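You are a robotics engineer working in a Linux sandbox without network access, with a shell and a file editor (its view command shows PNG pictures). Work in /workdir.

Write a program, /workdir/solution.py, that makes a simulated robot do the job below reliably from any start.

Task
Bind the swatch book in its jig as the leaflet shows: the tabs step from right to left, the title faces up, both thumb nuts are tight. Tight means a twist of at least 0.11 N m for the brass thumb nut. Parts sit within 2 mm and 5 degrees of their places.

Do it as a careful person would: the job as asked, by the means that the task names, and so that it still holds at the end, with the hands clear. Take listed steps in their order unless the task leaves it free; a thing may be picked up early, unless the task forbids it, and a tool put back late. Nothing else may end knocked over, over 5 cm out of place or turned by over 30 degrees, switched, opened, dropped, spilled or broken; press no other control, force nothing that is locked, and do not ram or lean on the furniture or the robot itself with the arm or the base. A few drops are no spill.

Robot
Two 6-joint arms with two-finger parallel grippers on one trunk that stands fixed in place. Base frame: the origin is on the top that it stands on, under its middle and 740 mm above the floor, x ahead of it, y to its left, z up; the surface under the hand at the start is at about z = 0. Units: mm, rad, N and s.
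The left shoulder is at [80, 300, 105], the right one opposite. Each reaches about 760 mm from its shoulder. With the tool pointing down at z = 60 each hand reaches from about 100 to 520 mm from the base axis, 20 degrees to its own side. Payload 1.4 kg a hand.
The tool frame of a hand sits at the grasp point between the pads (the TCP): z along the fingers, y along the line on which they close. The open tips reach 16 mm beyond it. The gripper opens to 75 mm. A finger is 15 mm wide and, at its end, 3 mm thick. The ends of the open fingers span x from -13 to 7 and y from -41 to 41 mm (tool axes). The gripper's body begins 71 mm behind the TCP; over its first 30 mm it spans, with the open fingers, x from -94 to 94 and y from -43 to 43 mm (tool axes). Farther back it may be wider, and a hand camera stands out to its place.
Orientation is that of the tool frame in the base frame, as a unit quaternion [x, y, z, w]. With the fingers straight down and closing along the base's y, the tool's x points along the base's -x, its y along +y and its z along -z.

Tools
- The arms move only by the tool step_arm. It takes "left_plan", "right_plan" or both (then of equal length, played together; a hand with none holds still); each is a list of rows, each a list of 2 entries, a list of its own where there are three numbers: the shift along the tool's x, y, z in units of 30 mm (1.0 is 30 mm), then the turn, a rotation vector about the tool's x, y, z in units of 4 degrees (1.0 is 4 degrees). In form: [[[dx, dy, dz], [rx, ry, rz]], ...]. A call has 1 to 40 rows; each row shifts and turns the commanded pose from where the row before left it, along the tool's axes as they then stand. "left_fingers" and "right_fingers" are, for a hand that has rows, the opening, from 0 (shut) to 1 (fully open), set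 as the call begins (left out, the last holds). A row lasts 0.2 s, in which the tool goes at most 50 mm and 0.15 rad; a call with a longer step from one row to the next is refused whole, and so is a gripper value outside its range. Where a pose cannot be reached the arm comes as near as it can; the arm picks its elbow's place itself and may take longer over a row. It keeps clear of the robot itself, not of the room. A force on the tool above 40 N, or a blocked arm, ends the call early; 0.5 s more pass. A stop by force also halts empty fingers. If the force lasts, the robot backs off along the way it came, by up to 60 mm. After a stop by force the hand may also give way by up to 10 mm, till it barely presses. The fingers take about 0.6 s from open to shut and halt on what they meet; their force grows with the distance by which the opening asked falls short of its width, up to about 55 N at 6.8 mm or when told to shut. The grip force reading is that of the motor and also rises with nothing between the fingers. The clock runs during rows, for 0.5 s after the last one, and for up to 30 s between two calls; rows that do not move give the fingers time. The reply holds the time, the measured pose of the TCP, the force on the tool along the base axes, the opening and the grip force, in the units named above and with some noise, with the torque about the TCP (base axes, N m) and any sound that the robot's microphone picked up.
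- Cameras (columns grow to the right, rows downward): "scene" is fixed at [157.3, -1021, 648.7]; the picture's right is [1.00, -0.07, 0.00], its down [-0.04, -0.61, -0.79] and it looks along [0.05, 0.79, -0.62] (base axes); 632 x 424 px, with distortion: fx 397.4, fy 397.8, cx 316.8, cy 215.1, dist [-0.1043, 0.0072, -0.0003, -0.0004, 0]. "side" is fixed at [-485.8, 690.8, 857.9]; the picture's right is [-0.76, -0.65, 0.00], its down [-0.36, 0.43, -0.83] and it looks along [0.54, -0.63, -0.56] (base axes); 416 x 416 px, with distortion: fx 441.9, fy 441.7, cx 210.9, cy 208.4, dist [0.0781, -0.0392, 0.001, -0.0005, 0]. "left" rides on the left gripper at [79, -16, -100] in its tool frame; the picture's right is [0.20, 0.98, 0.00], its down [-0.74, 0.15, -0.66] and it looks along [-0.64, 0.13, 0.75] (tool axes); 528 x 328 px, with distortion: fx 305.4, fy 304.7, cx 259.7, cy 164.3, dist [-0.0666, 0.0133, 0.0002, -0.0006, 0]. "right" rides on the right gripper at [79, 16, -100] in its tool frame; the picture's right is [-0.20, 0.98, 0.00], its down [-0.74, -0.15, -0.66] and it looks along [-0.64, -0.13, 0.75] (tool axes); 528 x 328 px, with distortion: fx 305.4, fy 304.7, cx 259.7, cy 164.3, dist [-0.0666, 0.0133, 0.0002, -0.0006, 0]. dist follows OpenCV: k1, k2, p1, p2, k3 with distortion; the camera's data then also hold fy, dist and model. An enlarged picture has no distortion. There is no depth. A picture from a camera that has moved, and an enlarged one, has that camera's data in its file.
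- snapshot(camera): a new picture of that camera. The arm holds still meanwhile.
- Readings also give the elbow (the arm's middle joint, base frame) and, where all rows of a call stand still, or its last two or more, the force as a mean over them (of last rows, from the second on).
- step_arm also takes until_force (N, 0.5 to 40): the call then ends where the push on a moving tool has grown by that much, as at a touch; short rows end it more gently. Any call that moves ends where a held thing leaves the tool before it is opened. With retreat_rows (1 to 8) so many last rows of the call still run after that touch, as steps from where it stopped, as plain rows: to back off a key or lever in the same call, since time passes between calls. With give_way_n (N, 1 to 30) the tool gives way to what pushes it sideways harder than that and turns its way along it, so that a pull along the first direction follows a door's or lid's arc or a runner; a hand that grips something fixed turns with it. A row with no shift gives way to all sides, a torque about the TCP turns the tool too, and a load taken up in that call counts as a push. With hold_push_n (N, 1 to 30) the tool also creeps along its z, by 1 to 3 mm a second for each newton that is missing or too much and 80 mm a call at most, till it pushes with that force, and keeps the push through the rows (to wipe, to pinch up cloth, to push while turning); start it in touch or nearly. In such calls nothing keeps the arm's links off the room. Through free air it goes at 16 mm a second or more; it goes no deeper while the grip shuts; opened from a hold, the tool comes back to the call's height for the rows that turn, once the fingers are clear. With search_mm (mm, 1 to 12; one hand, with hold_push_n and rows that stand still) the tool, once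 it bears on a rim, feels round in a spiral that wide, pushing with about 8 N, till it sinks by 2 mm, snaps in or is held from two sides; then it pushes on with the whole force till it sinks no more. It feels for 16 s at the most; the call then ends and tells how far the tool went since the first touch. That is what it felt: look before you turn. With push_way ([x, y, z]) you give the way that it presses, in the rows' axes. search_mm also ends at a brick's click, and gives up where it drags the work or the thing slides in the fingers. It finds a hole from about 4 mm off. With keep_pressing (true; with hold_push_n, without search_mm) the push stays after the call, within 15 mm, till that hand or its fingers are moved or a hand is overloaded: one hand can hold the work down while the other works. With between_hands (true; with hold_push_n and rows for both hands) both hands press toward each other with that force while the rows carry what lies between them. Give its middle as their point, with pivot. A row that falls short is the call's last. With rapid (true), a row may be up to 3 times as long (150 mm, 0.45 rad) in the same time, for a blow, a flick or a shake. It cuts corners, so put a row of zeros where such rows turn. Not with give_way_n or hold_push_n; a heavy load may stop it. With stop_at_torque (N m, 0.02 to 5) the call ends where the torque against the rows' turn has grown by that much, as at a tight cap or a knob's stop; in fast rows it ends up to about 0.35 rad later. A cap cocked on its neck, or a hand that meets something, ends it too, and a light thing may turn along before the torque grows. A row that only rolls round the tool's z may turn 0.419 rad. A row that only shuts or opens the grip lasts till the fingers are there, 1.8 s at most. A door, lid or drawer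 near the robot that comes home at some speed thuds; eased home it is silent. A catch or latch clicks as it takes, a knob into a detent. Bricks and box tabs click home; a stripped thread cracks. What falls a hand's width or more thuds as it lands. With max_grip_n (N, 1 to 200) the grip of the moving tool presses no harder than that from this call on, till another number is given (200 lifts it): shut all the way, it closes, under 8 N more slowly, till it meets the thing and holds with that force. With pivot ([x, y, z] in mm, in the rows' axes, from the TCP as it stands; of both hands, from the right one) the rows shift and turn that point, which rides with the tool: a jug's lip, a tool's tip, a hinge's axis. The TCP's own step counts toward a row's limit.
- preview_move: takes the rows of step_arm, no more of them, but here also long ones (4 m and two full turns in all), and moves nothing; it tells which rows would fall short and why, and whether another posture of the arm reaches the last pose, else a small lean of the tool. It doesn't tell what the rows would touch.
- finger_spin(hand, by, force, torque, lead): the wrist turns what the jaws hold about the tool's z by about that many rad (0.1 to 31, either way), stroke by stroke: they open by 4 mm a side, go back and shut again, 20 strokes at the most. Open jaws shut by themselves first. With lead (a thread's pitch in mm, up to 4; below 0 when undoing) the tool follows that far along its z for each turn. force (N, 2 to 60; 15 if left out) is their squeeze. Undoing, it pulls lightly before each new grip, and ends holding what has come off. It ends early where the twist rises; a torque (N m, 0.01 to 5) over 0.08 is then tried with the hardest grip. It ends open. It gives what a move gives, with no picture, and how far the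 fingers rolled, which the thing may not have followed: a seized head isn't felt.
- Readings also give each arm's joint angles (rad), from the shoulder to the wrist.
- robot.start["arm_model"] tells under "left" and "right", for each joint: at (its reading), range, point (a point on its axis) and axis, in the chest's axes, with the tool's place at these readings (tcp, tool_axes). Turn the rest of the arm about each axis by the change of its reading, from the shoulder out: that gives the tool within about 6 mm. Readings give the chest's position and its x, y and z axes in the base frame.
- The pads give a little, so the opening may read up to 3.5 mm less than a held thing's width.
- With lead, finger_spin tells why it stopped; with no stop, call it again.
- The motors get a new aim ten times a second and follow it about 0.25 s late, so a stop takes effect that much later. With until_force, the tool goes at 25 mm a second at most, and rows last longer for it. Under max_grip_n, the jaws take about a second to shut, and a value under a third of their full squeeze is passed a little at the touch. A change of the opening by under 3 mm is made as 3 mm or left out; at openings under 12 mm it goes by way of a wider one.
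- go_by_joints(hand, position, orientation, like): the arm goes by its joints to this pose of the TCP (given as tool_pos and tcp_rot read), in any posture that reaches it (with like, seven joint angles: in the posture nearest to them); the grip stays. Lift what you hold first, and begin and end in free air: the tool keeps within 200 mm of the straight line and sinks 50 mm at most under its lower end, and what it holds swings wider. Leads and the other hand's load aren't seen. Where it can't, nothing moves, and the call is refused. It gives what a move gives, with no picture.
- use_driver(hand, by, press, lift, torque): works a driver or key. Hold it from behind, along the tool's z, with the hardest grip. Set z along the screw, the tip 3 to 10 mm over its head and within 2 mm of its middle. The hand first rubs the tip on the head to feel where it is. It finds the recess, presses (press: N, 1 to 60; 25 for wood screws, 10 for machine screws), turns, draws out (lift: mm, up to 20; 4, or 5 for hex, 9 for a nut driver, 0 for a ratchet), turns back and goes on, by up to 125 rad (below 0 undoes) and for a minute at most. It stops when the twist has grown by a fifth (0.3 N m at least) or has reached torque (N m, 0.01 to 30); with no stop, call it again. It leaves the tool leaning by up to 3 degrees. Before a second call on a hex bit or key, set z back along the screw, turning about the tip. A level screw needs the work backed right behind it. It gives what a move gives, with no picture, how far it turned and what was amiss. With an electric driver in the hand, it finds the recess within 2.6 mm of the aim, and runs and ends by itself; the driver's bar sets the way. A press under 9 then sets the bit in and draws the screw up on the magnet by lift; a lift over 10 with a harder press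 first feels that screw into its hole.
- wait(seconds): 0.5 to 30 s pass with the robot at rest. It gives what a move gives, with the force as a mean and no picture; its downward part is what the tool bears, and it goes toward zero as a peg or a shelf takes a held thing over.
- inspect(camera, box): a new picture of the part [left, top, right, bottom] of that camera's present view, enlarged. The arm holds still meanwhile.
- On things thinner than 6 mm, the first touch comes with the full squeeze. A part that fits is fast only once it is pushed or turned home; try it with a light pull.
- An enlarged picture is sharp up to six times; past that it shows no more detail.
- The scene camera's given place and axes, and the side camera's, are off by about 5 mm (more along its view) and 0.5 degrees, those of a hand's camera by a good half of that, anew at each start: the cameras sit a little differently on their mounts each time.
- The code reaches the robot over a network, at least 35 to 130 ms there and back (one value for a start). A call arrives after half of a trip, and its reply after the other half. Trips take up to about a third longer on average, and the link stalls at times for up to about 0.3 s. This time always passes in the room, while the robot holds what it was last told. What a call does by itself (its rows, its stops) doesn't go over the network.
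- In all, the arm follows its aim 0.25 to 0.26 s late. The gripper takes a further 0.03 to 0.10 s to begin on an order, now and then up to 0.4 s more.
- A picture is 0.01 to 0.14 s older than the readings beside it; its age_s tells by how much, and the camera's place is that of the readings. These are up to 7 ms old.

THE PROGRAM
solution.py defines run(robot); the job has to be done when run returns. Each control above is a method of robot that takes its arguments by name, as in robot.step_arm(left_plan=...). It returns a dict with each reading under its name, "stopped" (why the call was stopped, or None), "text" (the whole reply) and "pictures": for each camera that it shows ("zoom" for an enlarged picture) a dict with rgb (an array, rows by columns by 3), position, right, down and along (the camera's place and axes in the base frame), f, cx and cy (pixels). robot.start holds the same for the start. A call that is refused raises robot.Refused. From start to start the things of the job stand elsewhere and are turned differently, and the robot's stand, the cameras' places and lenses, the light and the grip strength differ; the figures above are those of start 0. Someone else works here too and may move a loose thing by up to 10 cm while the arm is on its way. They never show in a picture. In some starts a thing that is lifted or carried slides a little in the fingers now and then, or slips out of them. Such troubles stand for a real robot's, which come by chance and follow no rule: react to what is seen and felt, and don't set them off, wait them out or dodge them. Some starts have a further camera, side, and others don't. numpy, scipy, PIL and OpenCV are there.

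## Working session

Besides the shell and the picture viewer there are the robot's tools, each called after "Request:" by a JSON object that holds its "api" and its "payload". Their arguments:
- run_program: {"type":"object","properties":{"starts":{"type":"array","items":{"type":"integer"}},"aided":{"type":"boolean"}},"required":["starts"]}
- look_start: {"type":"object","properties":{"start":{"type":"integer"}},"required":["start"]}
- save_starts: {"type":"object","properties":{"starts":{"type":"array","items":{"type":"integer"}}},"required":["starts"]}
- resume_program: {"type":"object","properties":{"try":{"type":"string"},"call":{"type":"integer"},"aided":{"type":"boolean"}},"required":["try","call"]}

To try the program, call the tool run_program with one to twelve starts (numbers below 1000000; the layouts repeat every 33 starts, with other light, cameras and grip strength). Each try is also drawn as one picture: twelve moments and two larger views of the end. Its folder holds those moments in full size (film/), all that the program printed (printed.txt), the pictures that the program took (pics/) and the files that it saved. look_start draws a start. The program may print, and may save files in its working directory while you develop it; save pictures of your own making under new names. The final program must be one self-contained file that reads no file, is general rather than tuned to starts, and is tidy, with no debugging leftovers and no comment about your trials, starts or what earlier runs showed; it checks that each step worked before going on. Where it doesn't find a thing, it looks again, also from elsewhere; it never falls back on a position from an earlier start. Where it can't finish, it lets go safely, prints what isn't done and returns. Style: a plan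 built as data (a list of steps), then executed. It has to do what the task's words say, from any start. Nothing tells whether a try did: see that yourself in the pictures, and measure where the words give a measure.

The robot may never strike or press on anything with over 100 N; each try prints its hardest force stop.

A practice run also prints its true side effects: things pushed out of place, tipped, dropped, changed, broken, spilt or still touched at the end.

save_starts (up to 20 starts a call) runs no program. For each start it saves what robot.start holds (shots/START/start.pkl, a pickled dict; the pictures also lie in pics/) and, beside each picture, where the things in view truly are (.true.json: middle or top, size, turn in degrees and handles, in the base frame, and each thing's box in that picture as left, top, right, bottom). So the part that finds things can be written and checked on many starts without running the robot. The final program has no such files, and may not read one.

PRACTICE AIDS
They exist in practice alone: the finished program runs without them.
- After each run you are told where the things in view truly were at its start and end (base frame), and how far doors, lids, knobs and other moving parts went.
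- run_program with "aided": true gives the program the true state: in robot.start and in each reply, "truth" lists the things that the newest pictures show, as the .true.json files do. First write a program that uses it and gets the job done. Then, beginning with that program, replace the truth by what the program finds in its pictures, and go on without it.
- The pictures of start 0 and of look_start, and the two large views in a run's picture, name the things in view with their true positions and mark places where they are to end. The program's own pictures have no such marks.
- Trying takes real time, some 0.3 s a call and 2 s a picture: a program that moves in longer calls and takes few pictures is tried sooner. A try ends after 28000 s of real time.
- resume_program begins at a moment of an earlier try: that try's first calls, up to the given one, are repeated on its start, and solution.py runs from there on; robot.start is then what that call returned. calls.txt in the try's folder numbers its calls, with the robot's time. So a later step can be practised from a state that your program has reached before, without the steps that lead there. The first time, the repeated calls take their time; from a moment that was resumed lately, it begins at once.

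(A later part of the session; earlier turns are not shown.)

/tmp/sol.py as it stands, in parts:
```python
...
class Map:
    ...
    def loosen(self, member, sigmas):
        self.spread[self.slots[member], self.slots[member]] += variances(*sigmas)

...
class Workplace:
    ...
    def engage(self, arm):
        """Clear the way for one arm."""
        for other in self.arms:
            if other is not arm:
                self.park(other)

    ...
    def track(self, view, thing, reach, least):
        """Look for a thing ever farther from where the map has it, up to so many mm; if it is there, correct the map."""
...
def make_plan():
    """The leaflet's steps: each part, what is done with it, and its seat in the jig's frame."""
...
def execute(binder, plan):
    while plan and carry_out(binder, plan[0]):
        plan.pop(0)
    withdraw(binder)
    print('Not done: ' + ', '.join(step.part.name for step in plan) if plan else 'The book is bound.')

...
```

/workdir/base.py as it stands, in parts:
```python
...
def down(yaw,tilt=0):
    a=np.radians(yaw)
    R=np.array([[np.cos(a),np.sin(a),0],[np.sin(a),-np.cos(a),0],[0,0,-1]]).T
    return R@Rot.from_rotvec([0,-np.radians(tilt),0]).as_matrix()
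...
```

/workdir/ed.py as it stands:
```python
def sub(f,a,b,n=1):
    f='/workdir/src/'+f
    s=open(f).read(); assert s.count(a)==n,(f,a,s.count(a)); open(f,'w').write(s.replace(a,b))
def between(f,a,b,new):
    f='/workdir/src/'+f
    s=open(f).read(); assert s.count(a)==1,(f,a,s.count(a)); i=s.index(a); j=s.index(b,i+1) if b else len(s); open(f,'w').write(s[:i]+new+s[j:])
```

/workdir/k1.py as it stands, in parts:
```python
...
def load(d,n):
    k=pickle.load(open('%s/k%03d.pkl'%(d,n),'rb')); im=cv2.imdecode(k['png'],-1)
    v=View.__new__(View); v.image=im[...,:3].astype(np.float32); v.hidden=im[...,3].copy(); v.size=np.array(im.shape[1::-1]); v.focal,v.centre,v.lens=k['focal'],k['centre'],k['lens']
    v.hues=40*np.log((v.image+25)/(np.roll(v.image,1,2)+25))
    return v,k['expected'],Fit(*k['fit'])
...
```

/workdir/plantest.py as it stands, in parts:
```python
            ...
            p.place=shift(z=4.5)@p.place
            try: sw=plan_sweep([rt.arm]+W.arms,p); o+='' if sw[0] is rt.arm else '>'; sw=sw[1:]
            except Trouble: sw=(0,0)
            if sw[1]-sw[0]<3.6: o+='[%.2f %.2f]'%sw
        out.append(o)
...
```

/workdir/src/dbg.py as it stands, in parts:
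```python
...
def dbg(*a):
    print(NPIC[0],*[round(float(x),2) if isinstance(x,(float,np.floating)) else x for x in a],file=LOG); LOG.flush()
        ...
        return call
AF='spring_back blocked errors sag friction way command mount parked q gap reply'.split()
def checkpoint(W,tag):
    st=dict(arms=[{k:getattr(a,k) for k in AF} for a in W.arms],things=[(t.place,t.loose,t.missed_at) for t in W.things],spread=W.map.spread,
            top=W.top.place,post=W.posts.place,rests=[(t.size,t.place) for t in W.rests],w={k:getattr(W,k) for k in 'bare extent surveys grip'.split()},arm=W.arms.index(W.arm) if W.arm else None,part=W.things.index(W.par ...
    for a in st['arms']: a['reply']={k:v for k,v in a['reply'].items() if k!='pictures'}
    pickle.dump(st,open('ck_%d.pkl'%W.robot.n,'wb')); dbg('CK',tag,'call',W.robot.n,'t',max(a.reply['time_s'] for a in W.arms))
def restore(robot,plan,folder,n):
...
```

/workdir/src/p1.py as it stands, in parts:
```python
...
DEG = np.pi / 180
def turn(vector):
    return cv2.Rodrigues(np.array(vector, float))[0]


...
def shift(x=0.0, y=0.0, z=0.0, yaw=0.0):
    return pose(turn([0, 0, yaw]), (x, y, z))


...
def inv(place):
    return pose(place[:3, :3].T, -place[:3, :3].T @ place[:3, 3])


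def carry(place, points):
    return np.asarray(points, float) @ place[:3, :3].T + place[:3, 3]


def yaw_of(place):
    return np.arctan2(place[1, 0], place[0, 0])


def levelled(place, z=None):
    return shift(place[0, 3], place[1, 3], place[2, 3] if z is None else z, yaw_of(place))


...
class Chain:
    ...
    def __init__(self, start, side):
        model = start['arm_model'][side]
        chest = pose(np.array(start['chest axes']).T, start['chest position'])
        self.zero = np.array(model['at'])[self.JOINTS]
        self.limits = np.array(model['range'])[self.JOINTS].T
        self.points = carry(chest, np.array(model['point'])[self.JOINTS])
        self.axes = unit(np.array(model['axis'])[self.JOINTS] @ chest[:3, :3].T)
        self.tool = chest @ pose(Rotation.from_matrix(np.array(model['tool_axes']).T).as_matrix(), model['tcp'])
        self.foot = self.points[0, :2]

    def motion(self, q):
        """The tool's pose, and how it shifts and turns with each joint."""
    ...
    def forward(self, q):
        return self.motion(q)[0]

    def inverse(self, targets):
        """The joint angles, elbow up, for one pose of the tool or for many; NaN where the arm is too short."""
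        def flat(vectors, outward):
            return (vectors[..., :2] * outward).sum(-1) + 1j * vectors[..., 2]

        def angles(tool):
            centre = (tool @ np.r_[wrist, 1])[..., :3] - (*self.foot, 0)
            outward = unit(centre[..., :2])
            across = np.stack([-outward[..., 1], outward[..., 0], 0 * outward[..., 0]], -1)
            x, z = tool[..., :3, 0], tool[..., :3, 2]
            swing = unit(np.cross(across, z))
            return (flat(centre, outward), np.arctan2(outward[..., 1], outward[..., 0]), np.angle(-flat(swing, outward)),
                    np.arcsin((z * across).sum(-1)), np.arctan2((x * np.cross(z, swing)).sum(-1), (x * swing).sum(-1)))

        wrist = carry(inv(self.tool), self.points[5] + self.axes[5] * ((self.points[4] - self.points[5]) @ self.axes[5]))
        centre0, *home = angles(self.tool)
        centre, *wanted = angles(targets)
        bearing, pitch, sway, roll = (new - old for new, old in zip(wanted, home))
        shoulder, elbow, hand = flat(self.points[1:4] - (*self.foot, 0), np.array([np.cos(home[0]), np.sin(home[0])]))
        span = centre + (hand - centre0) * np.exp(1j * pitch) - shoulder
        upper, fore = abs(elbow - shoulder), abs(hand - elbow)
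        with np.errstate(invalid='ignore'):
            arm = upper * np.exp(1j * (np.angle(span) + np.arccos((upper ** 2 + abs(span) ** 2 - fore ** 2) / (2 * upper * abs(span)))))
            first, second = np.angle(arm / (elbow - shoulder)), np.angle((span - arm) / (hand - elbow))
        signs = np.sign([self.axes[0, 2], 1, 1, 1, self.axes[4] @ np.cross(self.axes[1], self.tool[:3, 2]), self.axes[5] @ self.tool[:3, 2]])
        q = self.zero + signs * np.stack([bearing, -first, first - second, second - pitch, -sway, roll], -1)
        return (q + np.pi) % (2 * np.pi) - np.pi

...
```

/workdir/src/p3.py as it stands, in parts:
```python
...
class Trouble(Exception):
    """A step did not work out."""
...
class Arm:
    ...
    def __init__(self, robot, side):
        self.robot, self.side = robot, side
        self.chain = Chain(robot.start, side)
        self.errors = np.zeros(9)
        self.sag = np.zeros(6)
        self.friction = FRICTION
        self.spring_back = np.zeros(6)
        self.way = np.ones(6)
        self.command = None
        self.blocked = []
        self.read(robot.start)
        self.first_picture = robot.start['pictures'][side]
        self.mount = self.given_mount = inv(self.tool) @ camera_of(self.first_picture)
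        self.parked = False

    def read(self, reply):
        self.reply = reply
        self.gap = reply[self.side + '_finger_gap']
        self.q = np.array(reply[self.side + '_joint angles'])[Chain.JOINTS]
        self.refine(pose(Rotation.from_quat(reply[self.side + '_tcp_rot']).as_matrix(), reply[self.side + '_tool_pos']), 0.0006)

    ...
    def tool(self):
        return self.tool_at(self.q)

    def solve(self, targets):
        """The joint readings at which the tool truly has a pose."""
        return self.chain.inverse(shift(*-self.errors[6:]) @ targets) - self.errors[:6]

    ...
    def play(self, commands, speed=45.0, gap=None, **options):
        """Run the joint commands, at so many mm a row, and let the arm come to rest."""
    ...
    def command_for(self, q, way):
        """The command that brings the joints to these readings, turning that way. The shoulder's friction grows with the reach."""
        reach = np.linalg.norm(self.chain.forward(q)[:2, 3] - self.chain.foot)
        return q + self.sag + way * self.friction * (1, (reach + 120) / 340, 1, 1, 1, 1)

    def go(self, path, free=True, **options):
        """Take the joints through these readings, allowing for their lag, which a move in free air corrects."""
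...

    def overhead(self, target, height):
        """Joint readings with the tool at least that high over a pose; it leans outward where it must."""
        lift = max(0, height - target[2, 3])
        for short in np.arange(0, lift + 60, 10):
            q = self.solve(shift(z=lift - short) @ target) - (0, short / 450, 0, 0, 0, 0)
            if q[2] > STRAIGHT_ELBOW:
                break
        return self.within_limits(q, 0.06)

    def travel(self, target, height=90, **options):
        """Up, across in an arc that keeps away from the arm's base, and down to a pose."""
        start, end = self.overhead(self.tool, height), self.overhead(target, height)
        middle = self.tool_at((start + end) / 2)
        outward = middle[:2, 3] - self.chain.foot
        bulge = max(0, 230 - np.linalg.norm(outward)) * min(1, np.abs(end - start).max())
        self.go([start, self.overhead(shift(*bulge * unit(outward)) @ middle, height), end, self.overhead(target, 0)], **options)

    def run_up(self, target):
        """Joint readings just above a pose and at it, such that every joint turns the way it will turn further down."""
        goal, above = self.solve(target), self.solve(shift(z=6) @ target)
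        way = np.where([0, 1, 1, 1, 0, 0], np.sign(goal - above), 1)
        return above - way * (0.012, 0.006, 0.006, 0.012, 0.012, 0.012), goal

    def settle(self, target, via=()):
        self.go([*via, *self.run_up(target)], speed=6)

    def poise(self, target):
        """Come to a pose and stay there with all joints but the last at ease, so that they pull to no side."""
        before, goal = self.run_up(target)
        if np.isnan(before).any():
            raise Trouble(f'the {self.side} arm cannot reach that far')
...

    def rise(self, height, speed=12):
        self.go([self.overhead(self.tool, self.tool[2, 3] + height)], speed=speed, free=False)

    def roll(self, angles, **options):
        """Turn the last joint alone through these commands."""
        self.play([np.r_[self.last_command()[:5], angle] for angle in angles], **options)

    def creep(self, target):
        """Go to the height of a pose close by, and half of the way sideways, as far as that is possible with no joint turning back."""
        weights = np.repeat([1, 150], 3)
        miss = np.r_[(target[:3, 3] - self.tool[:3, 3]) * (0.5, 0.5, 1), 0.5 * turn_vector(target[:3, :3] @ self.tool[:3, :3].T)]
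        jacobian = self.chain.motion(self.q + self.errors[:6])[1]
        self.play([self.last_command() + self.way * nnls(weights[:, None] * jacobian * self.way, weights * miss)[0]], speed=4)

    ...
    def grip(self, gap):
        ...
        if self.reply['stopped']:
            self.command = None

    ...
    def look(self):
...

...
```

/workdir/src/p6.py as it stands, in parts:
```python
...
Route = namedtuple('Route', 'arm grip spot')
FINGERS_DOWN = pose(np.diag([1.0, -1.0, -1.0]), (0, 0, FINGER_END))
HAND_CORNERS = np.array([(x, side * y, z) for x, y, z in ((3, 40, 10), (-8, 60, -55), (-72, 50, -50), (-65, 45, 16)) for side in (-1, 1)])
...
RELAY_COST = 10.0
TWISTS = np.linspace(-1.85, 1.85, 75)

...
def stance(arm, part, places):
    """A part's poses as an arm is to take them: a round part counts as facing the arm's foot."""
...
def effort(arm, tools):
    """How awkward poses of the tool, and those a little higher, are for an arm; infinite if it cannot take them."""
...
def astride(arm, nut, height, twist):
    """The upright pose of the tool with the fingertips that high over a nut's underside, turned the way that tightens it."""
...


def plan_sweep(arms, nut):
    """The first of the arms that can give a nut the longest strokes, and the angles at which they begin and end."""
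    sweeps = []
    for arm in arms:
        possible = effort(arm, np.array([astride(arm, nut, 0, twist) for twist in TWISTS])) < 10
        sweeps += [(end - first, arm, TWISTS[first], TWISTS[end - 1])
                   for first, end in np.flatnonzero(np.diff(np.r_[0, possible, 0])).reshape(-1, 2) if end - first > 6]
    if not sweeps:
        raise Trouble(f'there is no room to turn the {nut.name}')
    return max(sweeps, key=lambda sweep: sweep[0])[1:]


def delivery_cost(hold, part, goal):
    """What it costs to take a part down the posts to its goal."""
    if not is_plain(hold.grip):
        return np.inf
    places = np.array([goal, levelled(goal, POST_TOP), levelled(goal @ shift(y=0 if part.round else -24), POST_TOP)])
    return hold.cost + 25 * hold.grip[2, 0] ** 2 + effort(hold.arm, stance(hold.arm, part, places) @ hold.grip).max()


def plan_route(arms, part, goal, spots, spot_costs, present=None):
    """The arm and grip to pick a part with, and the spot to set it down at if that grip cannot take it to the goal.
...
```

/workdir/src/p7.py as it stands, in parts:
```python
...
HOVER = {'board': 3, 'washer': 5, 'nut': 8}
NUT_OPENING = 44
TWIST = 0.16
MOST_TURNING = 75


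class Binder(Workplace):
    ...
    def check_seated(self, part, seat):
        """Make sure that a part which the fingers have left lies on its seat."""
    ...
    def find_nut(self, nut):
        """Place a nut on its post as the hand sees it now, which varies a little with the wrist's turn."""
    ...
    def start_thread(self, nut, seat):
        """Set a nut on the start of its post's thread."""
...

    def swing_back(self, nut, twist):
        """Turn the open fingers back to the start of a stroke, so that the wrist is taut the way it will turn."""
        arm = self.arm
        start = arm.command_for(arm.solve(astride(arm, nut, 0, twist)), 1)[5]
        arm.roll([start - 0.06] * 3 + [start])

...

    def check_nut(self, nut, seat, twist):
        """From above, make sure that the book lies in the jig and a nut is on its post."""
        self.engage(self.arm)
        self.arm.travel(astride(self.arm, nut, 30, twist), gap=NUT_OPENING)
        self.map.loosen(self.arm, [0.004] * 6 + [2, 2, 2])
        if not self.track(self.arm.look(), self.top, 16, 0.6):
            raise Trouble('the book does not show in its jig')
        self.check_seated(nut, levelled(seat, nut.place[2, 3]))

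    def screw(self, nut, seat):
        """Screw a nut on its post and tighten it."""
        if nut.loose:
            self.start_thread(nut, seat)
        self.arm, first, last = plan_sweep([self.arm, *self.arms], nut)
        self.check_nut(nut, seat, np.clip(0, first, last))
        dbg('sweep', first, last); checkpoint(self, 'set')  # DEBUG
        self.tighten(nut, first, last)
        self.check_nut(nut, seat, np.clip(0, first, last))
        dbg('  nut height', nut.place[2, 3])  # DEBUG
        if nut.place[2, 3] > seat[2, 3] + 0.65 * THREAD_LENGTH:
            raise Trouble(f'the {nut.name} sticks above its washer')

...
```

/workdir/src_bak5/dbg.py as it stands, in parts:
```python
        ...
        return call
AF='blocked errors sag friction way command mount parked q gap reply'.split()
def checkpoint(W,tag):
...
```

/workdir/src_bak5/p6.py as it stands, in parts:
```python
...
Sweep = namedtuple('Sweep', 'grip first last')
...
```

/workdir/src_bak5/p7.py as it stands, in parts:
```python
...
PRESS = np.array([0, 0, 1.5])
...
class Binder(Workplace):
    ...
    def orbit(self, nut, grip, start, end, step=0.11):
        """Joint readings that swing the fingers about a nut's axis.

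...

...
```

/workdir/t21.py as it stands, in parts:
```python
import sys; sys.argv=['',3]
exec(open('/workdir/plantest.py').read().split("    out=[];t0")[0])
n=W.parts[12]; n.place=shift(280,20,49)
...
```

```bash
cd /workdir && cat > fix5.py <<'EOF'
from ed import *
sub('p3.py','        self.spring_back = np.zeros(6)\n','')
sub('dbg.py',"AF='spring_back blocked","AF='blocked")
between('p3.py','    def run_up(self','    def rise(','''    def settle(self, target, via=()):
        """Come down to a pose from just above it, every joint turning the way it will turn further down."""
        goal, above = self.solve(target), self.solve(shift(z=6) @ target)
        way = np.where([0, 1, 1, 1, 0, 0], np.sign(goal - above), 1)
        self.go([*via, above - way * (0.012, 0.006, 0.006, 0.012, 0.012, 0.012), goal], speed=6)

''')
between('p3.py','    def roll(self','    def creep(','')
sub('p3.py',"reach = np.linalg.norm(self.chain.forward(q)[:2, 3] - self.chain.foot)","reach = np.linalg.norm(carry(self.chain.forward(q), self.chain.wrist)[:2] - self.chain.foot)")
sub('p3.py',"(reach + 120) / 340","(reach + 76) / 340")
sub('p1.py','''        wrist = carry(inv(self.tool), self.points[5] + self.axes[5] * ((self.points[4] - self.points[5]) @ self.axes[5]))
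''','')
sub('p1.py','''        self.foot = self.points[0, :2]
''','''        self.foot = self.points[0, :2]
        self.wrist = carry(inv(self.tool), self.points[5] + self.axes[5] * ((self.points[4] - self.points[5]) @ self.axes[5]))
''')
sub('p1.py','np.r_[wrist, 1]','np.r_[self.wrist, 1]')
sub('p6.py','TWISTS = np.linspace(-1.85, 1.85, 75)','TWISTS = np.linspace(-1.8, 1.8, 37)')
sub('p6.py',"FINGERS_DOWN = ","Sweep = namedtuple('Sweep', 'arm first last')\nFINGERS_DOWN = ")
between('p6.py','def plan_sweep','def delivery_cost','''def plan_sweep(arms, nut):
    """The arm that is to turn a nut, and the angles at which its strokes begin and end.

    A joint that turned back within a stroke would drag the book out of the jig, so none may.
    """
    sweeps, worths = [], []
    for arm in arms:
        tools = np.array([astride(arm, nut, 0, twist) for twist in TWISTS])
        efforts, path = effort(arm, tools), arm.solve(tools)
        for first, end in zip(*np.triu_indices(len(TWISTS) + 1, 4)):
            if efforts[first:end].max() < 10:
                onward = path[first:end] * np.sign(path[end - 1] - path[first])
                if (np.maximum.accumulate(onward) - onward).max() < 0.003:
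                    sweeps.append(Sweep(arm, TWISTS[first], TWISTS[end - 1]))
                    worths.append(end - first - efforts[first:end].mean() + 3 * (not arm.parked) + 2 * (TWISTS[first] < -1))
    if not sweeps:
        raise Trouble(f'there is no room to turn the {nut.name}')
    return sweeps[np.argmax(worths)]


''')
between('p7.py','    def swing_back(self','    def check_nut(','''    def orbit(self, nut, first, last, step=0.12, drift=(0, 0), height=GRIP_HEIGHT):
        """Joint readings that swing the fingers about a nut from one angle to another, while its axis seems to drift by so much."""
        return self.arm.solve(np.array([shift(*np.multiply(share, drift)) @ astride(self.arm, nut, height, first + share * (last - first))
                                        for share in np.linspace(0, 1, int(abs(last - first) / step) + 2)[1:]]))

    def wind_back(self, nut, sweep):
        """Swing the open fingers back to the start of a stroke, and leave every joint taut the way it will turn."""
        arm = self.arm
        for allowed in (1.8, 1.8, 2, 2.5, 3):
            path = self.orbit(nut, -yaw_of(inv(stance(arm, nut, nut.place)) @ arm.tool), sweep.first)
            way = np.where(self.orbit(nut, sweep.first, sweep.last)[-1] < path[-1] - 0.002, -1, 1)
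            arm.go([*path[:-1], *[path[-1] - 0.012 * way] * 2, path[-1]], speed=8)
            self.find_nut(nut)
            miss = (arm.tool - astride(arm, nut, GRIP_HEIGHT, sweep.first))[:3, 3]
            dbg('  line', miss, 'z', nut.place[2, 3], 'at', nut.place[:2, 3], 'tilt', arm.tool[:2, 2] / DEG, 'sag', arm.sag * 100, 'fr', arm.friction * 100)  # DEBUG
            if np.linalg.norm(miss * (1, 1, 0.6)) < allowed:
                return
        raise Trouble(f'the fingers do not come in line with the {nut.name}')

    def rehearse(self, nut, sweep):
        """Make a stroke with open fingers, and tell how far the nut seems to drift on the way."""
        self.wind_back(nut, sweep)
        near = nut.place
        self.arm.follow(self.orbit(nut, sweep.first, sweep.last))
        self.find_nut(nut)
        far, nut.place = nut.place, near
        dbg('  drift', (far - near)[:3, 3], (self.arm.tool - astride(self.arm, nut, GRIP_HEIGHT, sweep.last))[:3, 3])  # DEBUG
        return (far - near)[:2, 3]

    def stroke(self, nut, sweep, drift, gently):
        """Grip a nut and turn it, pressing down a little, till the stroke ends or the twist rises; tell if it rose."""
        arm = self.arm
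        arm.grip(0)
        try:
            if abs(arm.gap - nut.size[1] + 1.3) > 2.4:
                raise Trouble(f'the fingers missed the {nut.name}')
            arm.follow(self.orbit(nut, sweep.first, sweep.last, 0.04 if gently else 0.12, drift, GRIP_HEIGHT - PRESS), stop_at_torque=TWIST)
        except Stopped:
            if arm.gap < nut.size[1] - 5:
                raise
            return True
        finally:
            dbg('  stroke', gently, (arm.tool - astride(arm, nut, GRIP_HEIGHT, 0))[:3, 3] - np.r_[drift, 0], 'q6', arm.q[5], 'tilt', arm.tool[:2, 2] / DEG, None if arm.command is None else (arm.command - arm.q) * 100, arm.reply[arm.side + '_ft_force'], arm.reply[arm.side + '_wrist_torque'], 't', arm.reply['time_s'])  # DEBUG
            arm.grip(NUT_OPENING)
        return False

    def tighten(self, nut, sweep):
        """Run a nut down stroke by stroke, till it resists, and resists a second, gentle try as well."""
        drift, resisted = self.rehearse(nut, sweep), False
        for _ in range(int(MOST_TURNING / (sweep.last - sweep.first))):
            self.wind_back(nut, sweep)
            before, resisted = resisted, self.stroke(nut, sweep, drift, gently=resisted)
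            if before and resisted:
                return
        raise Trouble(f'the {nut.name} does not come tight')

''')
between('p7.py','    def check_nut(',"        dbg('  nut height'",'''    def check_nut(self, nut, seat, sweep):
        """From above, make sure that the book lies in the jig and a nut is on its post."""
        arm = self.arm = sweep.arm
        self.engage(arm)
        arm.travel(astride(arm, nut, 30, np.clip(0, sweep.first, sweep.last)), gap=NUT_OPENING)
        self.map.loosen(arm, [0.004] * 6 + [2, 2, 2])
        if not self.track(arm.look(), self.top, 16, 0.6):
            raise Trouble('the book does not show in its jig')
        self.check_seated(nut, levelled(seat, nut.place[2, 3]))

    def screw(self, nut, seat):
        """Screw a nut on its post and tighten it."""
        if nut.loose:
            self.start_thread(nut, seat)
        sweep = plan_sweep(self.arms, nut)
        self.check_nut(nut, seat, sweep)
        dbg('sweep', sweep.arm.side, *sweep[1:]); checkpoint(self, 'set')  # DEBUG
        self.tighten(nut, sweep)
        self.check_nut(nut, seat, sweep)
''')
sub('p7.py','NUT_OPENING = 44\n','NUT_OPENING = 44\nGRIP_HEIGHT = 4.0\nPRESS = 5.0\n')
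sub('p3.py','    def overhead(self','''    def follow(self, path, **options):
        """Take the joints on through these readings, each turning the way it last did."""
        self.play([self.command_for(q, self.way) for q in path], **options)

    def overhead(self''')
s=open('/workdir/plantest.py').read()
s=s.replace("sw=plan_sweep([rt.arm]+W.arms,p)","[setattr(a,'parked',a is not rt.arm) for a in W.arms]; sw=plan_sweep(W.arms,p)").replace("if sw[1]-sw[0]<3.6: o+='[%.2f %.2f]'%sw","o+='[%.1f %.1f]'%sw")
open('/workdir/plantest.py','w').write(s)
EOF
python3 fix5.py; cat > src/e23.py <<'EOF'
ATTEMPTS = 2
def run(robot):
    def when(c): return max(a['reply']['time_s'] for a in pickle.load(open('/workdir/runs/%s/ck_%s.pkl'%(c[0],c[1]),'rb'))['arms'])
    c=min((l.split() for l in open('/workdir/resume.txt')),key=lambda c:abs(when(c)-robot.start['time_s']))
    plan=make_plan(); W=restore(robot,plan,c[0],int(c[1]))
    k=sum(not t.loose for t in W.parts)
    execute(W,plan[k:k+int(c[2])])
EOF
sh mk.sh e23.py; R=1 python3 plantest.py 0 1 3 9 11 15 20 27 29 31
```

```text
0 -220 fir:Rt8 sec:R fir:Rt16[-1.7 0.1] sec:Rt8[-1.8 0.2] 1s
1 -20 fir:R sec:R fir:Rt8[-1.8 0.1] sec:R[-1.8 0.1] 1s
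3 30 fir:L sec:R fir:L[-1.8 0.1] sec:R[-1.8 0.1] 1s
9 -70 fir:Lt8 sec:R fir:R[-1.8 0.1] sec:R[-1.8 0.1] 1s
11 -120 fir:Lt8 sec:R fir:Lt16>[-1.8 0.1] sec:R[-1.8 0.1] 1s
15 -170 fir:R sec:R fir:R[-1.8 0.1] sec:R[-1.8 0.2] 1s
20 -181 fir:R sec:Rt43R fir:R[-1.8 0.1] sec:Rt8[-1.8 0.1] 2s
27 30 fir:L sec:R fir:Lt24[-1.8 0.1] sec:Lt24[-1.8 0.1] 1s
29 -120 fir:Lt8 sec:R fir:Rt16[-1.8 0.1] sec:R[-1.8 0.1] 1s
31 -220 fir:Ry43 sec:Ry-43 fir:Ry-43[-1.8 0.2] sec:Ry-43[0.3 1.2] 1s
```

Request:
{"api": "resume_program", "payload": {"try": "042_start69", "call": 678}}

```text
start 69: the program ran to its end; ended at 2129 s after 343 calls; force stops 0; side effects: none; picture: runs/046_start69/film.png
truly, at the start (base frame, mm): black swatch board middle [236.0, -315.0, 14.0], turned -164.0 degrees; purple swatch board middle [236.0, 322.0, 14.0], turned 174.0 degrees; blue swatch board middle [393.0, -199.0, 14.0], turned 15.0 degrees; teal swatch board middle [414.0, 291.0, 14.0], turned -5.0 degrees; green swatch board middle [215.0, -232.0, 14.0], turned -166.0 degrees; yellow swatch board middle [245.0, 407.0, 14.0], turned 176.0 degrees; orange swatch board middle [414.0, -283.0, 14.0], turned 12.0 degrees; red swatch board middle [225.0, 224.0, 14.0], turned -8.0 degrees; white swatch board middle [260.0, -410.0, 14.0], turned 13.0 degrees; brown front cover middle [424.0, 382.0, 14.0], turned -8.0 degrees; silver washer middle [356.0, 217.0, 14.0], turned -96.0 degrees; silver washer middle [385.0, -373.0, 14.0], turned -76.0 degrees; brass thumb nut middle [435.0, 78.0, 6.0], turned 157.0 degrees; brass thumb nut middle [375.0, -16.0, 6.0], turned 18.0 degrees; slatted rest middle [325.0, 306.0, 6.0], turned -96.0 degrees; slatted rest middle [325.0, -299.0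, 6.0], turned -76.0 degrees
truly, at the end (base frame, mm): black swatch board middle [264.0, -21.0, 12.0], turned -90.0 degrees; purple swatch board middle [264.0, -21.0, 15.0], turned -90.0 degrees; blue swatch board middle [264.0, -21.0, 18.0], turned -89.0 degrees; teal swatch board middle [265.0, -20.0, 21.0], turned -90.0 degrees; green swatch board middle [264.0, -21.0, 24.0], turned -90.0 degrees; yellow swatch board middle [264.0, -21.0, 27.0], turned -90.0 degrees; orange swatch board middle [264.0, -21.0, 30.0], turned -90.0 degrees; red swatch board middle [264.0, -21.0, 33.0], turned -90.0 degrees; white swatch board middle [264.0, -21.0, 36.0], turned -90.0 degrees; brown front cover middle [270.0, -21.0, 39.0], turned -90.0 degrees; silver washer middle [280.0, -61.0, 43.0], turned -141.0 degrees; silver washer middle [280.0, 20.0, 43.0], turned -19.0 degrees; brass thumb nut middle [280.0, 19.0, 51.0], turned 129.0 degrees; brass thumb nut middle [280.0, -61.0, 51.0], turned 11.0 degrees; slatted rest middle [325.0, -299.0, 6.0], turned -76.0 degrees; slatted rest middle [325.0, 306.0, 6.0], turned -96.0 degrees
The book is bound.
```

```bash
cd /workdir; grep -v "   nut \[\|sink" runs/046_start69/log.txt | sed 's/  */ /g; s/ sag .*//' | cut -c1-170 | head -150
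```

```text
0 CK first nut call 678 t 1301.4
0 route first nut [440.6 86.16 -0.06 0.01 -0. -6.04] left x0 yaw0 tilt8 roll0 None t 1301.4
0 track first nut [-0.14 2.28 -3.23 0.06 0.02 6.88] 1.00 84 s2 sd [4.62 4.45 3.42] [0.41 0.15 0.63] 1 True
1 track first nut [-1. -1.24 -1.44 0.11 0.03 1.18] 1.00 84 s5 sd [0.94 0.91 1.05] [0.27 0.11 0.32] 1 True
2 down [ 0.39 -0.63 -1.74] [1.2, 0.4, 2.5] [440.56 87.56 -0.03]
2 gap 18.6
2 lookout [ 24 -32] [21.01 22.74 16.32 38.3 ] 4.16
2 hold [-0.17 -0.04 0.03 0.29 0.24 -0. ] 0.98 40 18.6
2 track top of the stack [-1.11 2.13 3.87 0.07 -0.19 0.27] 0.90 87 s9 sd [2.43 2.39 1.53] [0.17 0.31 0.28] 3 True
3 track top of the stack [-0.28 0.64 -0.25 -0.11 0.02 0.03] 0.88 42 s1 sd [1.13 1.15 1.14] [0.14 0.46 0.49] 1 True
4 track posts [ 0.19 0.24 0.13 0.01 0.01 -0.16] 1.00 32 s0 sd [0.78 0.87 0.65] [0.26 0.63 0.56] 1 True
5 settle [-0.82 -2.16] 57.01 [0.6 1.73 1.39 1.41 1.65 1.12]
5 settle [-0.5 0.33] 61.33 [0.61 1.75 1.47 1.53 1.69 1.18]
5 hold [-0.1 -0.13 -0.26 -0.14 -0.57 0. ] 0.98 40 18.6
5 track top of the stack [ 0.7 -1.66 -1.94 -0.1 0.21 -0.34] 0.94 131 s13 sd [0.88 0.97 0.97] [0.2 0.22 0.25] 1 True
6 seen [0.36 0.96] 62.36
6 settle [-1.08 -0.21] 58.42 [0.6 1.71 1.46 1.55 1.72 1.15]
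6 settle [-0.5 -0.73] 58.41 [0.6 1.67 1.45 1.51 1.74 1.17]
6 hold [-0.49 -0.07 -0.42 -0.08 1.08 0. ] 0.93 38 18.6
6 track top of the stack [-0.03 -0.11 -0.12 0.01 0.01 -0.05] 0.94 129 s0 sd [0.58 0.62 0.6 ] [0.18 0.2 0.22] 1 True
7 seen [ 0.25 -0.99] 57.74
7 settle [2.1 0.01] 63.53 [0.64 1.81 1.5 1.52 1.71 1.21]
7 settle [0.9 0.84] 59.92 [0.69 1.81 1.53 1.55 1.68 1.17]
7 settle [-1.82 -0.83] 58.07 [0.63 1.81 1.44 1.48 1.72 1.14]
7 settle [-0.24 -0.51] 59.13 [0.6 1.79 1.45 1.48 1.66 1.15]
7 hold [ 0.04 -0.03 0.02 -0.14 -0.25 0. ] 0.95 40 18.6
7 track top of the stack [ 0.06 -0.13 -0.17 0.02 0.01 -0.05] 0.95 129 s0 sd [0.58 0.61 0.58] [0.17 0.18 0.21] 1 True
8 seen [-0.15 -0.34] 59.18
8 hold [ 0.95 0.07 -0.12 -0.13 1.31 0. ] 1.00 39 18.3
8 track top of the stack [ 0.32 -0.06 0.36 -0.02 0.07 -0.29] 0.93 124 s13 sd [0.61 0.64 0.62] [0.16 0.18 0.19] 1 True
9 on posts [-0.76 0.2 ] 48.69 1.57 [0.8, -0.8, 6.7]
9 track first nut [-1.51 1.01 1.66 0.16 -0.21 -0.04] 0.98 82 s3 sd [1.95 1.96 1.26] [0.17 0.21 0.31] 1 True
10 seated [-1.15 0.57 1.05 0.1 -0.17 -0.08]
10 track top of the stack [-1.08 -0.97 -1.07 -0.09 0.04 -0.5 ] 0.86 113 s2 sd [2.97 3.05 2.86] [0.21 0.25 0.31] 3 True
11 track first nut [-0.99 -0.47 -0.39 -0.03 -0.08 -0.08] 1.00 84 s1 sd [1.78 1.79 1.17] [0.13 0.18 0.33] 1 True
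12 seated [-0.77 -0.38 -0.28 -0.02 -0.07 -0.08]
12 sweep left -1.8 0.1
12 CK set call 716 t 1364.8
13 line [ 0.13 -0.53 1.02] z 48.98 at [284.51 27.65] tilt [-0.12 -0.02]
14 drift [-0.34 -0.82 0.62] [ 1.09 0.31 -0.19]
15 line [-0.42 -0.98 -0.23] z 48.79 at [284.77 27.68] tilt [-0.03 -0.03]
15 stroke False [-0.72 0.45 0.33] q6 -0.08 tilt [ 0.37 -0.04] [ 0.37 3.35 -2.4 0.74 0.76 -2.11] [-3.9, 3.5, 2.3] [0.03, -0.05, 0.09] t 1389.2
16 line [-0.11 -0.61 -0.35] z 48.64 at [284.68 27.8 ] tilt [ 0.06 -0.31]
16 stroke False [-0.34 0.07 0.3 ] q6 -0.08 tilt [0.41 0.11] [ 0.34 3.28 -2.33 0.94 0.67 -2.53] [-3.7, 5.3, 0.8] [-0.09, -0.06, 0.08] t 1403.5
17 line [-0.77 -0.25 0.13] z 48.51 at [284.79 27.74] tilt [-0.22 -0.01]
17 stroke False [-1.01 0.21 0.65] q6 -0.08 tilt [ 0.5 -0. ] [ 0.2 3.75 -2.83 1.07 0.78 -2.4 ] [-1.5, 3.3, 0.3] [-0.03, 0.03, 0.04] t 1417.9
18 line [-0.85 -0.71 -0.19] z 48.28 at [284.68 27.67] tilt [-0.15 -0.12]
18 stroke False [-0.56 0.62 0.18] q6 -0.08 tilt [0.33 0.18] [ 0.26 3.44 -2.67 0.8 0.95 -2.62] [-4.3, 4.8, 0.7] [-0.04, -0.03, 0.07] t 1432.0
19 line [-0.61 -1.3 0.19] z 47.96 at [284.64 27.84] tilt [ 0.05 -0.17]
19 stroke False [-0.51 0.56 0.34] q6 -0.08 tilt [0.4 0.12] [ 0.08 3.68 -2.93 1.23 0.9 -2.61] [-3.5, 3.4, 1.0] [0.0, -0.03, 0.08] t 1446.3
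20 line [-0.91 -0.25 1.98] z 47.66 at [285.2 27.95] tilt [-0.07 -0.2 ]
20 stroke False [-0.8 -0.09 2.13] q6 -0.08 tilt [ 0.4 -0.16] [ 0.09 4.35 -2.61 0.79 1.29 -2.99] [-3.6, 4.4, 2.8] [-0.06, -0.02, 0.09] t 1461.0
21 line [ 0.32 0.08 -1.98] z 47.44 at [284.53 28.05] tilt [-0.27 0.12]
21 stroke False [ 0.21 -0.46 -0.96] q6 -0.08 tilt [ 0.4 -0. ] [ 0.17 3.31 -2.89 1.58 1.14 -2.82] [-3.7, 2.9, 0.0] [-0.05, -0.01, 0.06] t 1475.5
22 line [-0.35 -0.51 0.7 ] z 47.37 at [285. 27.78] tilt [-0.2 -0.11]
22 stroke False [-0.41 0.3 0.96] q6 -0.08 tilt [ 0.35 -0.1 ] [ 0.24 3.86 -2.81 1. 1.43 -2.84] [-3.4, 3.3, 2.1] [-0.02, 0.01, 0.09] t 1489.9
23 line [ 0.02 -1.35 0.89] z 47.37 at [284.84 27.54] tilt [-0.1 -0.15]
23 stroke False [-0.19 0.56 1.05] q6 -0.08 tilt [0.49 0.05] [ 0.1 3.7 -2.37 0.74 1.17 -3.31] [-2.1, 4.1, 1.7] [-0.08, -0.07, 0.07] t 1504.2
24 line [-1.7 -1.21 0.56] z 46.92 at [285.12 27.55] tilt [-0.12 -0.2 ]
25 line [-0.83 0.95 -0.69] z 46.73 at [285.34 27.38] tilt [-0.08 -0.02]
25 stroke False [-0.31 -0.14 -0.24] q6 -0.08 tilt [0.4 0.13] [-0.08 3.6 -2.82 1.22 1.37 -3.36] [-4.6, 5.7, 0.4] [-0.05, -0.08, 0.07] t 1521.0
26 line [ 0.22 -0.53 0.24] z 46.48 at [284.78 27.77] tilt [-0.15 -0.07]
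26 stroke False [-0.05 -0.21 0.64] q6 -0.08 tilt [ 0.32 -0.05] [ 0.18 3.69 -2.58 0.97 1.81 -3.21] [-4.8, 5.1, 1.8] [-0.12, -0.06, 0.05] t 1535.4
27 line [-0.37 -0.19 -1.42] z 46.4 at [284.91 27.65] tilt [-0.17 -0.03]
27 stroke False [-0.12 0.06 -0.9 ] q6 -0.08 tilt [0.19 0.43] [ 0.04 2.79 -2.35 0.77 1.45 -3.41] [-4.7, 6.2, -0.2] [-0.14, -0.07, 0.03] t 1549.8
28 line [-1.72 -1.49 0.36] z 46.1 at [284.88 27.61] tilt [-0.07 -0.19]
29 line [-0.5 -0.07 0.36] z 46.02 at [285.09 27.62] tilt [ 0.01 -0.12]
29 stroke False [-0.11 0.23 0.82] q6 -0.08 tilt [0.28 0.16] [-0.09 3.82 -2.77 1.02 1.72 -3.69] [-4.9, 6.0, 1.4] [-0.11, -0.03, 0.08] t 1566.8
30 line [-1.53 -0.04 0.19] z 45.85 at [285.19 27.47] tilt [-0.15 -0.08]
30 stroke False [-0.52 0.55 0.65] q6 -0.08 tilt [0.2 0.43] [-0.3 3.87 -2.85 0.61 1.66 -3.98] [-4.4, 4.2, 1.4] [-0.03, -0.11, 0.09] t 1581.3
31 line [ 0.3 -1.05 -0.65] z 45.62 at [285.13 27.52] tilt [-0.07 -0.08]
31 stroke False [-0.47 0.41 0.06] q6 -0.08 tilt [0.37 0.18] [-0.29 4.14 -3.66 1.68 1.73 -4.11] [-4.3, 4.3, -0.3] [-0.09, -0.07, 0.09] t 1595.7
32 line [ 0.3 -0.75 0.21] z 45.23 at [285.02 27.57] tilt [-0.09 0.06]
32 stroke False [-0.09 0.35 0.86] q6 -0.08 tilt [0.2 0.11] [-0.16 3.85 -2.81 1.03 1.91 -4.05] [-5.5, 5.1, 1.1] [-0.15, -0.11, 0.1] t 1610.0
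33 line [-0.77 1.05 -0.86] z 45.12 at [285.07 27.3 ] tilt [0.01 0.26]
33 stroke False [-0. 0.05 -0.34] q6 -0.08 tilt [0.3 0.38] [-0.42 3.55 -2.93 1.08 1.17 -4.21] [-4.5, 5.2, -0.2] [-0.11, -0.06, 0.05] t 1624.3
34 line [-0.69 -0.42 -0.26] z 44.91 at [285.01 27.52] tilt [-0.09 -0.02]
34 stroke False [-0.43 0.66 0.47] q6 -0.08 tilt [0.3 0.29] [-0.41 4.2 -3.51 1.16 1.27 -4.61] [-4.5, 5.2, 0.3] [-0.09, -0.04, 0.11] t 1638.2
35 line [-0.47 -1.7 0.32] z 44.71 at [284.93 27.38] tilt [-0.2 0.04]
35 stroke False [-0.79 1.33 0.87] q6 -0.08 tilt [0.1 0.38] [-0.48 3.82 -2.8 0.31 1.46 -4.9 ] [-6.5, 6.9, 0.9] [-0.09, -0.08, 0.08] t 1652.5
36 line [-1.89 -0. 1.16] z 44.46 at [285.25 27.68] tilt [-0.05 -0.13]
37 line [-0.89 0.81 0.59] z 44.38 at [285. 27.53] tilt [-0.18 -0.02]
37 stroke False [ 0.17 -0.43 0.83] q6 -0.06 tilt [0.35 0.01] [-0.3 4.54 -3.03 0.71 1.6 -7.01] [-3.8, 5.9, 1.6] [-0.06, -0.05, 0.24] t 1671.6
38 line [ 0.71 -1.42 -0.22] z 44.21 at [285.09 27.53] tilt [-0.14 -0.02]
38 TEXT left ['stopped in row 3 (left hand): the torque grew by the amount asked; the commanded pose is now the measured one'] [0.76 0.37 1.64 1.17 1.54 1.52] [ 0.89 0.57
38 stroke False [ 1.36 -0.22 0.2 ] q6 1.52 tilt [-0.17 -0. ] None [3.4, -2.7, 3.9] [-0.1, -0.12, -0.32] t 1682.2
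39 line [4.74 1.26 2.11] z 44.09 at [285.51 27.05] tilt [ 0.15 -0.04]
40 line [2.63 0.81 1.68] z 43.85 at [285.3 26.84] tilt [ 0.12 -0.05]
41 line [-0.24 -1.75 0.01] z 44.09 at [285.21 26.98] tilt [-0.01 -0.06]
41 TEXT left ['stopped in row 4 (left hand): the torque grew by the amount asked; the commanded pose is now the measured one'] [0.76 0.34 1.67 1.16 1.54 1.64] [ 0.9 0.56 
41 stroke True [-0.07 -0.49 0.57] q6 1.64 tilt [ 0.06 -0.2 ] None [1.3, -1.4, 1.2] [0.07, -0.06, -0.19] t 1695.2
41 track top of the stack [-0.57 0.57 0.21 0.03 0.08 -0.32] 0.93 120 s1 sd [2.79 2.87 2.72] [0.21 0.28 0.3 ] 1 True
42 track first nut [-0.51 -0.1 0.61 0.12 0.02 -0.06] 0.98 82 s0 sd [1.74 1.74 1.16] [0.15 0.18 0.34] 1 True
43 seated [-0.43 -0.09 0.47 0.1 0. -0.06]
43 nut height 44.48
43 CK second nut call 845 t 1702.5
43 route second nut [380.76 -7.77 -0.01 0. 0. -11.66] right x0 yaw0 tilt-0 roll0 None t 1233.7
43 track second nut [ 1.05 -3.49 -0.74 -0.09 0.03 -0.58] 1.00 84 s1 sd [3.68 3.92 3.66] [0.21 0.15 0.4 ] 1 True
44 track second nut [-3.02 1.6 -0.65 -0.13 -0.09 -0.38] 1.00 84 s16 sd [0.87 0.84 0.93] [0.17 0.15 0.27] 1 True
45 track second nut [-0.32 0.29 0.18 0.01 -0.06 -0.67] 0.99 83 s1 sd [0.5 0.47 0.55] [0.15 0.14 0.24] 1 True
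46 track second nut [-0.19 0.2 -0.1 0.01 -0.05 -0.45] 0.99 83 s1 sd [0.47 0.44 0.5 ] [0.14 0.13 0.23] 1 True
47 down [ 6.19 1.74 -3.03] [2.3, 1.1, 1.8] [379.95 -9.8 -0. ]
47 gap 18.6
47 lookout [-32 -20] [19.42 21.28 17.13 40.34] 4.62
47 hold [-0.6 -0.07 0.56 0.04 0.87 0. ] 1.00 40 18.6
47 track top of the stack [-0.29 0.83 1.33 -0.14 0.27 -0.89] 0.97 106 s3 sd [2.51 2.44 1.28] [0.15 0.28 0.26] 1 True
48 track top of the stack [ 0.01 0.18 -0.33 -0.2 -0.11 -0.08] 0.89 41 s1 sd [1.12 1.14 1.11] [0.15 0.41 0.51] 1 True
49 track posts [-0.01 -0.02 0.14 -0.02 -0.01 0. ] 1.00 32 s0 sd [0.77 0.84 0.63] [0.25 0.59 0.58] 1 True
50 settle [-2.25 -1.01] 58.16 [0.6 1.35 1.3 2.06 1.64 1.64]
50 settle [-1.15 -1.22] 57.06 [0.62 1.35 1.28 2.1 1.69 1.63]
50 settle [0.33 0.31] 59.3 [0.64 1.35 1.29 2.09 1.73 1.71]
50 hold [-0. 0. 0.01 0.11 0.01 -0. ] 0.97 39 18.6
50 track top of the stack [ 0.58 0.43 -1.3 0.07 -0.12 0.15] 0.93 124 s4 sd [0.81 0.9 0.89] [0.19 0.23 0.27] 1 True
51 seen [-0.09 0.55] 60.12
51 hold [ 0.14 -0.09 0.17 0.18 -0.18 -0. ] 0.97 38 18.6
51 track top of the stack [ 0.11 -0.39 -0.08 0.1 -0.05 0.27] 0.92 117 s6 sd [0.62 0.65 0.6 ] [0.18 0.22 0.24] 1 True
52 on posts [-0.82 -0.67] 49.75 0.49 [2.4, 0.5, 5.9]
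52 track second nut [ 1.85 -0.65 1.42 0.22 -0.15 -0.06] 0.98 82 s3 sd [1.93 1.93 1.22] [0.14 0.2 0.34] 1 True
53 seated [ 1.28 -0.49 0.99 0.21 -0.12 -0.01]
53 track top of the stack [ 1.32 -2.3 0.55 -0.46 -0.1 0.3 ] 0.93 127 s3 sd [2.83 2.89 2.65] [0.21 0.26 0.31] 1 True
54 track second nut [-0.38 -0.11 -1.08 0.14 -0.04 -0.01] 0.96 81 s1 sd [1.77 1.78 1.16] [0.14 0.19 0.34] 1 True
55 seated [-0.31 -0.1 -0.83 0.11 -0.08 -0.02]
55 sweep right -1.8 0.1
55 CK set call 876 t 1757.3
56 line [-2.58 -0.04 2.57] z 49.36 at [286.84 -54.48] tilt [ 0.18 -0.07]
57 line [-0.25 -1.8 1.75] z 49.48 at [286.77 -54.63] tilt [-0.01 -0.14]
58 line [-2.27 -0.56 0.68] z 49.53 at [286.79 -54.57] tilt [-0.2 -0.21]
59 line [ 0.19 -0.06 -0.42] z 49.44 at [286.96 -54.57] tilt [-0. -0.26]
60 drift [ 0.3 -0.58 -0.37] [ 2.43 -0.74 -1.38]
61 line [0.38 0.21 0.5 ] z 49.38 at [287. -54.49] tilt [ 0.21 -0.13]
61 stroke False [ 0.67 0.27 -0.63] q6 0.08 tilt [0.48 0.27] [-2.16 4.49 -3.29 0.13 1.53 2.43] [-4.1, -3.0, 0.8] [0.0, -0.07, 0.1] t 1790.7
62 line [ 0.25 -0.34 -0.46] z 49.36 at [287.12 -54.89] tilt [-0.48 -0.19]
62 stroke False [-0.01 0.1 -1.67] q6 0.08 tilt [0.5 0.13] [-2.04 4.3 -3.55 0.13 1.68 2.36] [-4.9, -4.1, 1.5] [0.2, 0.03, 0.08] t 1805.3
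63 line [-0.93 -1.78 -1.09] z 49.21 at [287.01 -55.17] tilt [ 0. -0.54]
64 line [0.75 0.24 0.68] z 49.04 at [286.69 -54.99] tilt [-0.07 0.03]
64 stroke False [ 0.56 0.62 -0.49] q6 0.08 tilt [0.63 0.37] [-2.02 4.71 -3.59 0.2 1.61 2.89] [-4.5, -2.3, 1.0] [0.02, -0.07, 0.11] t 1822.8
65 line [-0.7 -1.11 -0.95] z 49.0 at [287.43 -55. ] tilt [-0.31 -0.28]
65 stroke False [-0.16 0.33 -2.14] q6 0.08 tilt [0.38 0.05] [-1.94 4.1 -3.73 0.04 1.68 2.92] [-3.1, -3.3, -0.4] [0.12, 0.03, 0.12] t 1837.3
66 line [0.25 0.45 1.38] z 48.62 at [287.16 -55.02] tilt [-0.07 0.1 ]
66 stroke False [ 0.79 0.5 -0. ] q6 0.08 tilt [0.67 0.31] [-1.81 4.72 -3.24 -0.04 1.74 2.85] [-4.7, -4.4, 2.1] [0.07, -0.05, 0.1] t 1851.8
67 line [-0.58 -1. 0.18] z 48.4 at [287.3 -55.23] tilt [-0.22 -0.14]
67 stroke False [-0.02 0.24 -0.39] q6 0.08 tilt [ 0.43 -0.04] [-1.87 4.53 -3.07 -0.8 1.84 3.04] [-4.5, -3.5, 1.2] [0.12, 0.0, 0.08] t 1866.2
68 line [-0.92 0.4 -1.25] z 48.37 at [287.48 -55.18] tilt [-0.01 -0.53]
68 stroke False [ 0.69 0.75 -2.29] q6 0.08 tilt [0.28 0.21] [-1.89 3.81 -3.25 -0.07 2.05 2.69] [-3.2, -3.2, -0.2] [0.07, -0.03, 0.08] t 1881.1
69 line [-0.67 -0.64 -0.5 ] z 48.01 at [287.48 -55.09] tilt [-0.39 -0.18]
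69 stroke False [ 0.33 0.79 -1.25] q6 0.08 tilt [0.37 0.11] [-2. 3.9 -3.07 -0.5 2.11 3.04] [-4.1, -4.3, 0.6] [0.15, 0.07, 0.08] t 1895.6
70 line [0.68 0.32 3.26] z 47.64 at [287.32 -55.05] tilt [-0.15 0.01]
71 line [ 0. -0.46 0.23] z 47.64 at [287.32 -55.02] tilt [ 0.17 -0.22]
71 stroke False [ 0.37 0.42 -0.96] q6 0.08 tilt [0.55 0.17] [-1.89 4.53 -2.87 -0.88 1.93 3.01] [-3.3, -3.3, 1.8] [0.12, -0.09, 0.1] t 1913.1
72 line [ 0.94 -0.41 -0.63] z 47.59 at [287.34 -55.4 ] tilt [-0.08 0.06]
```

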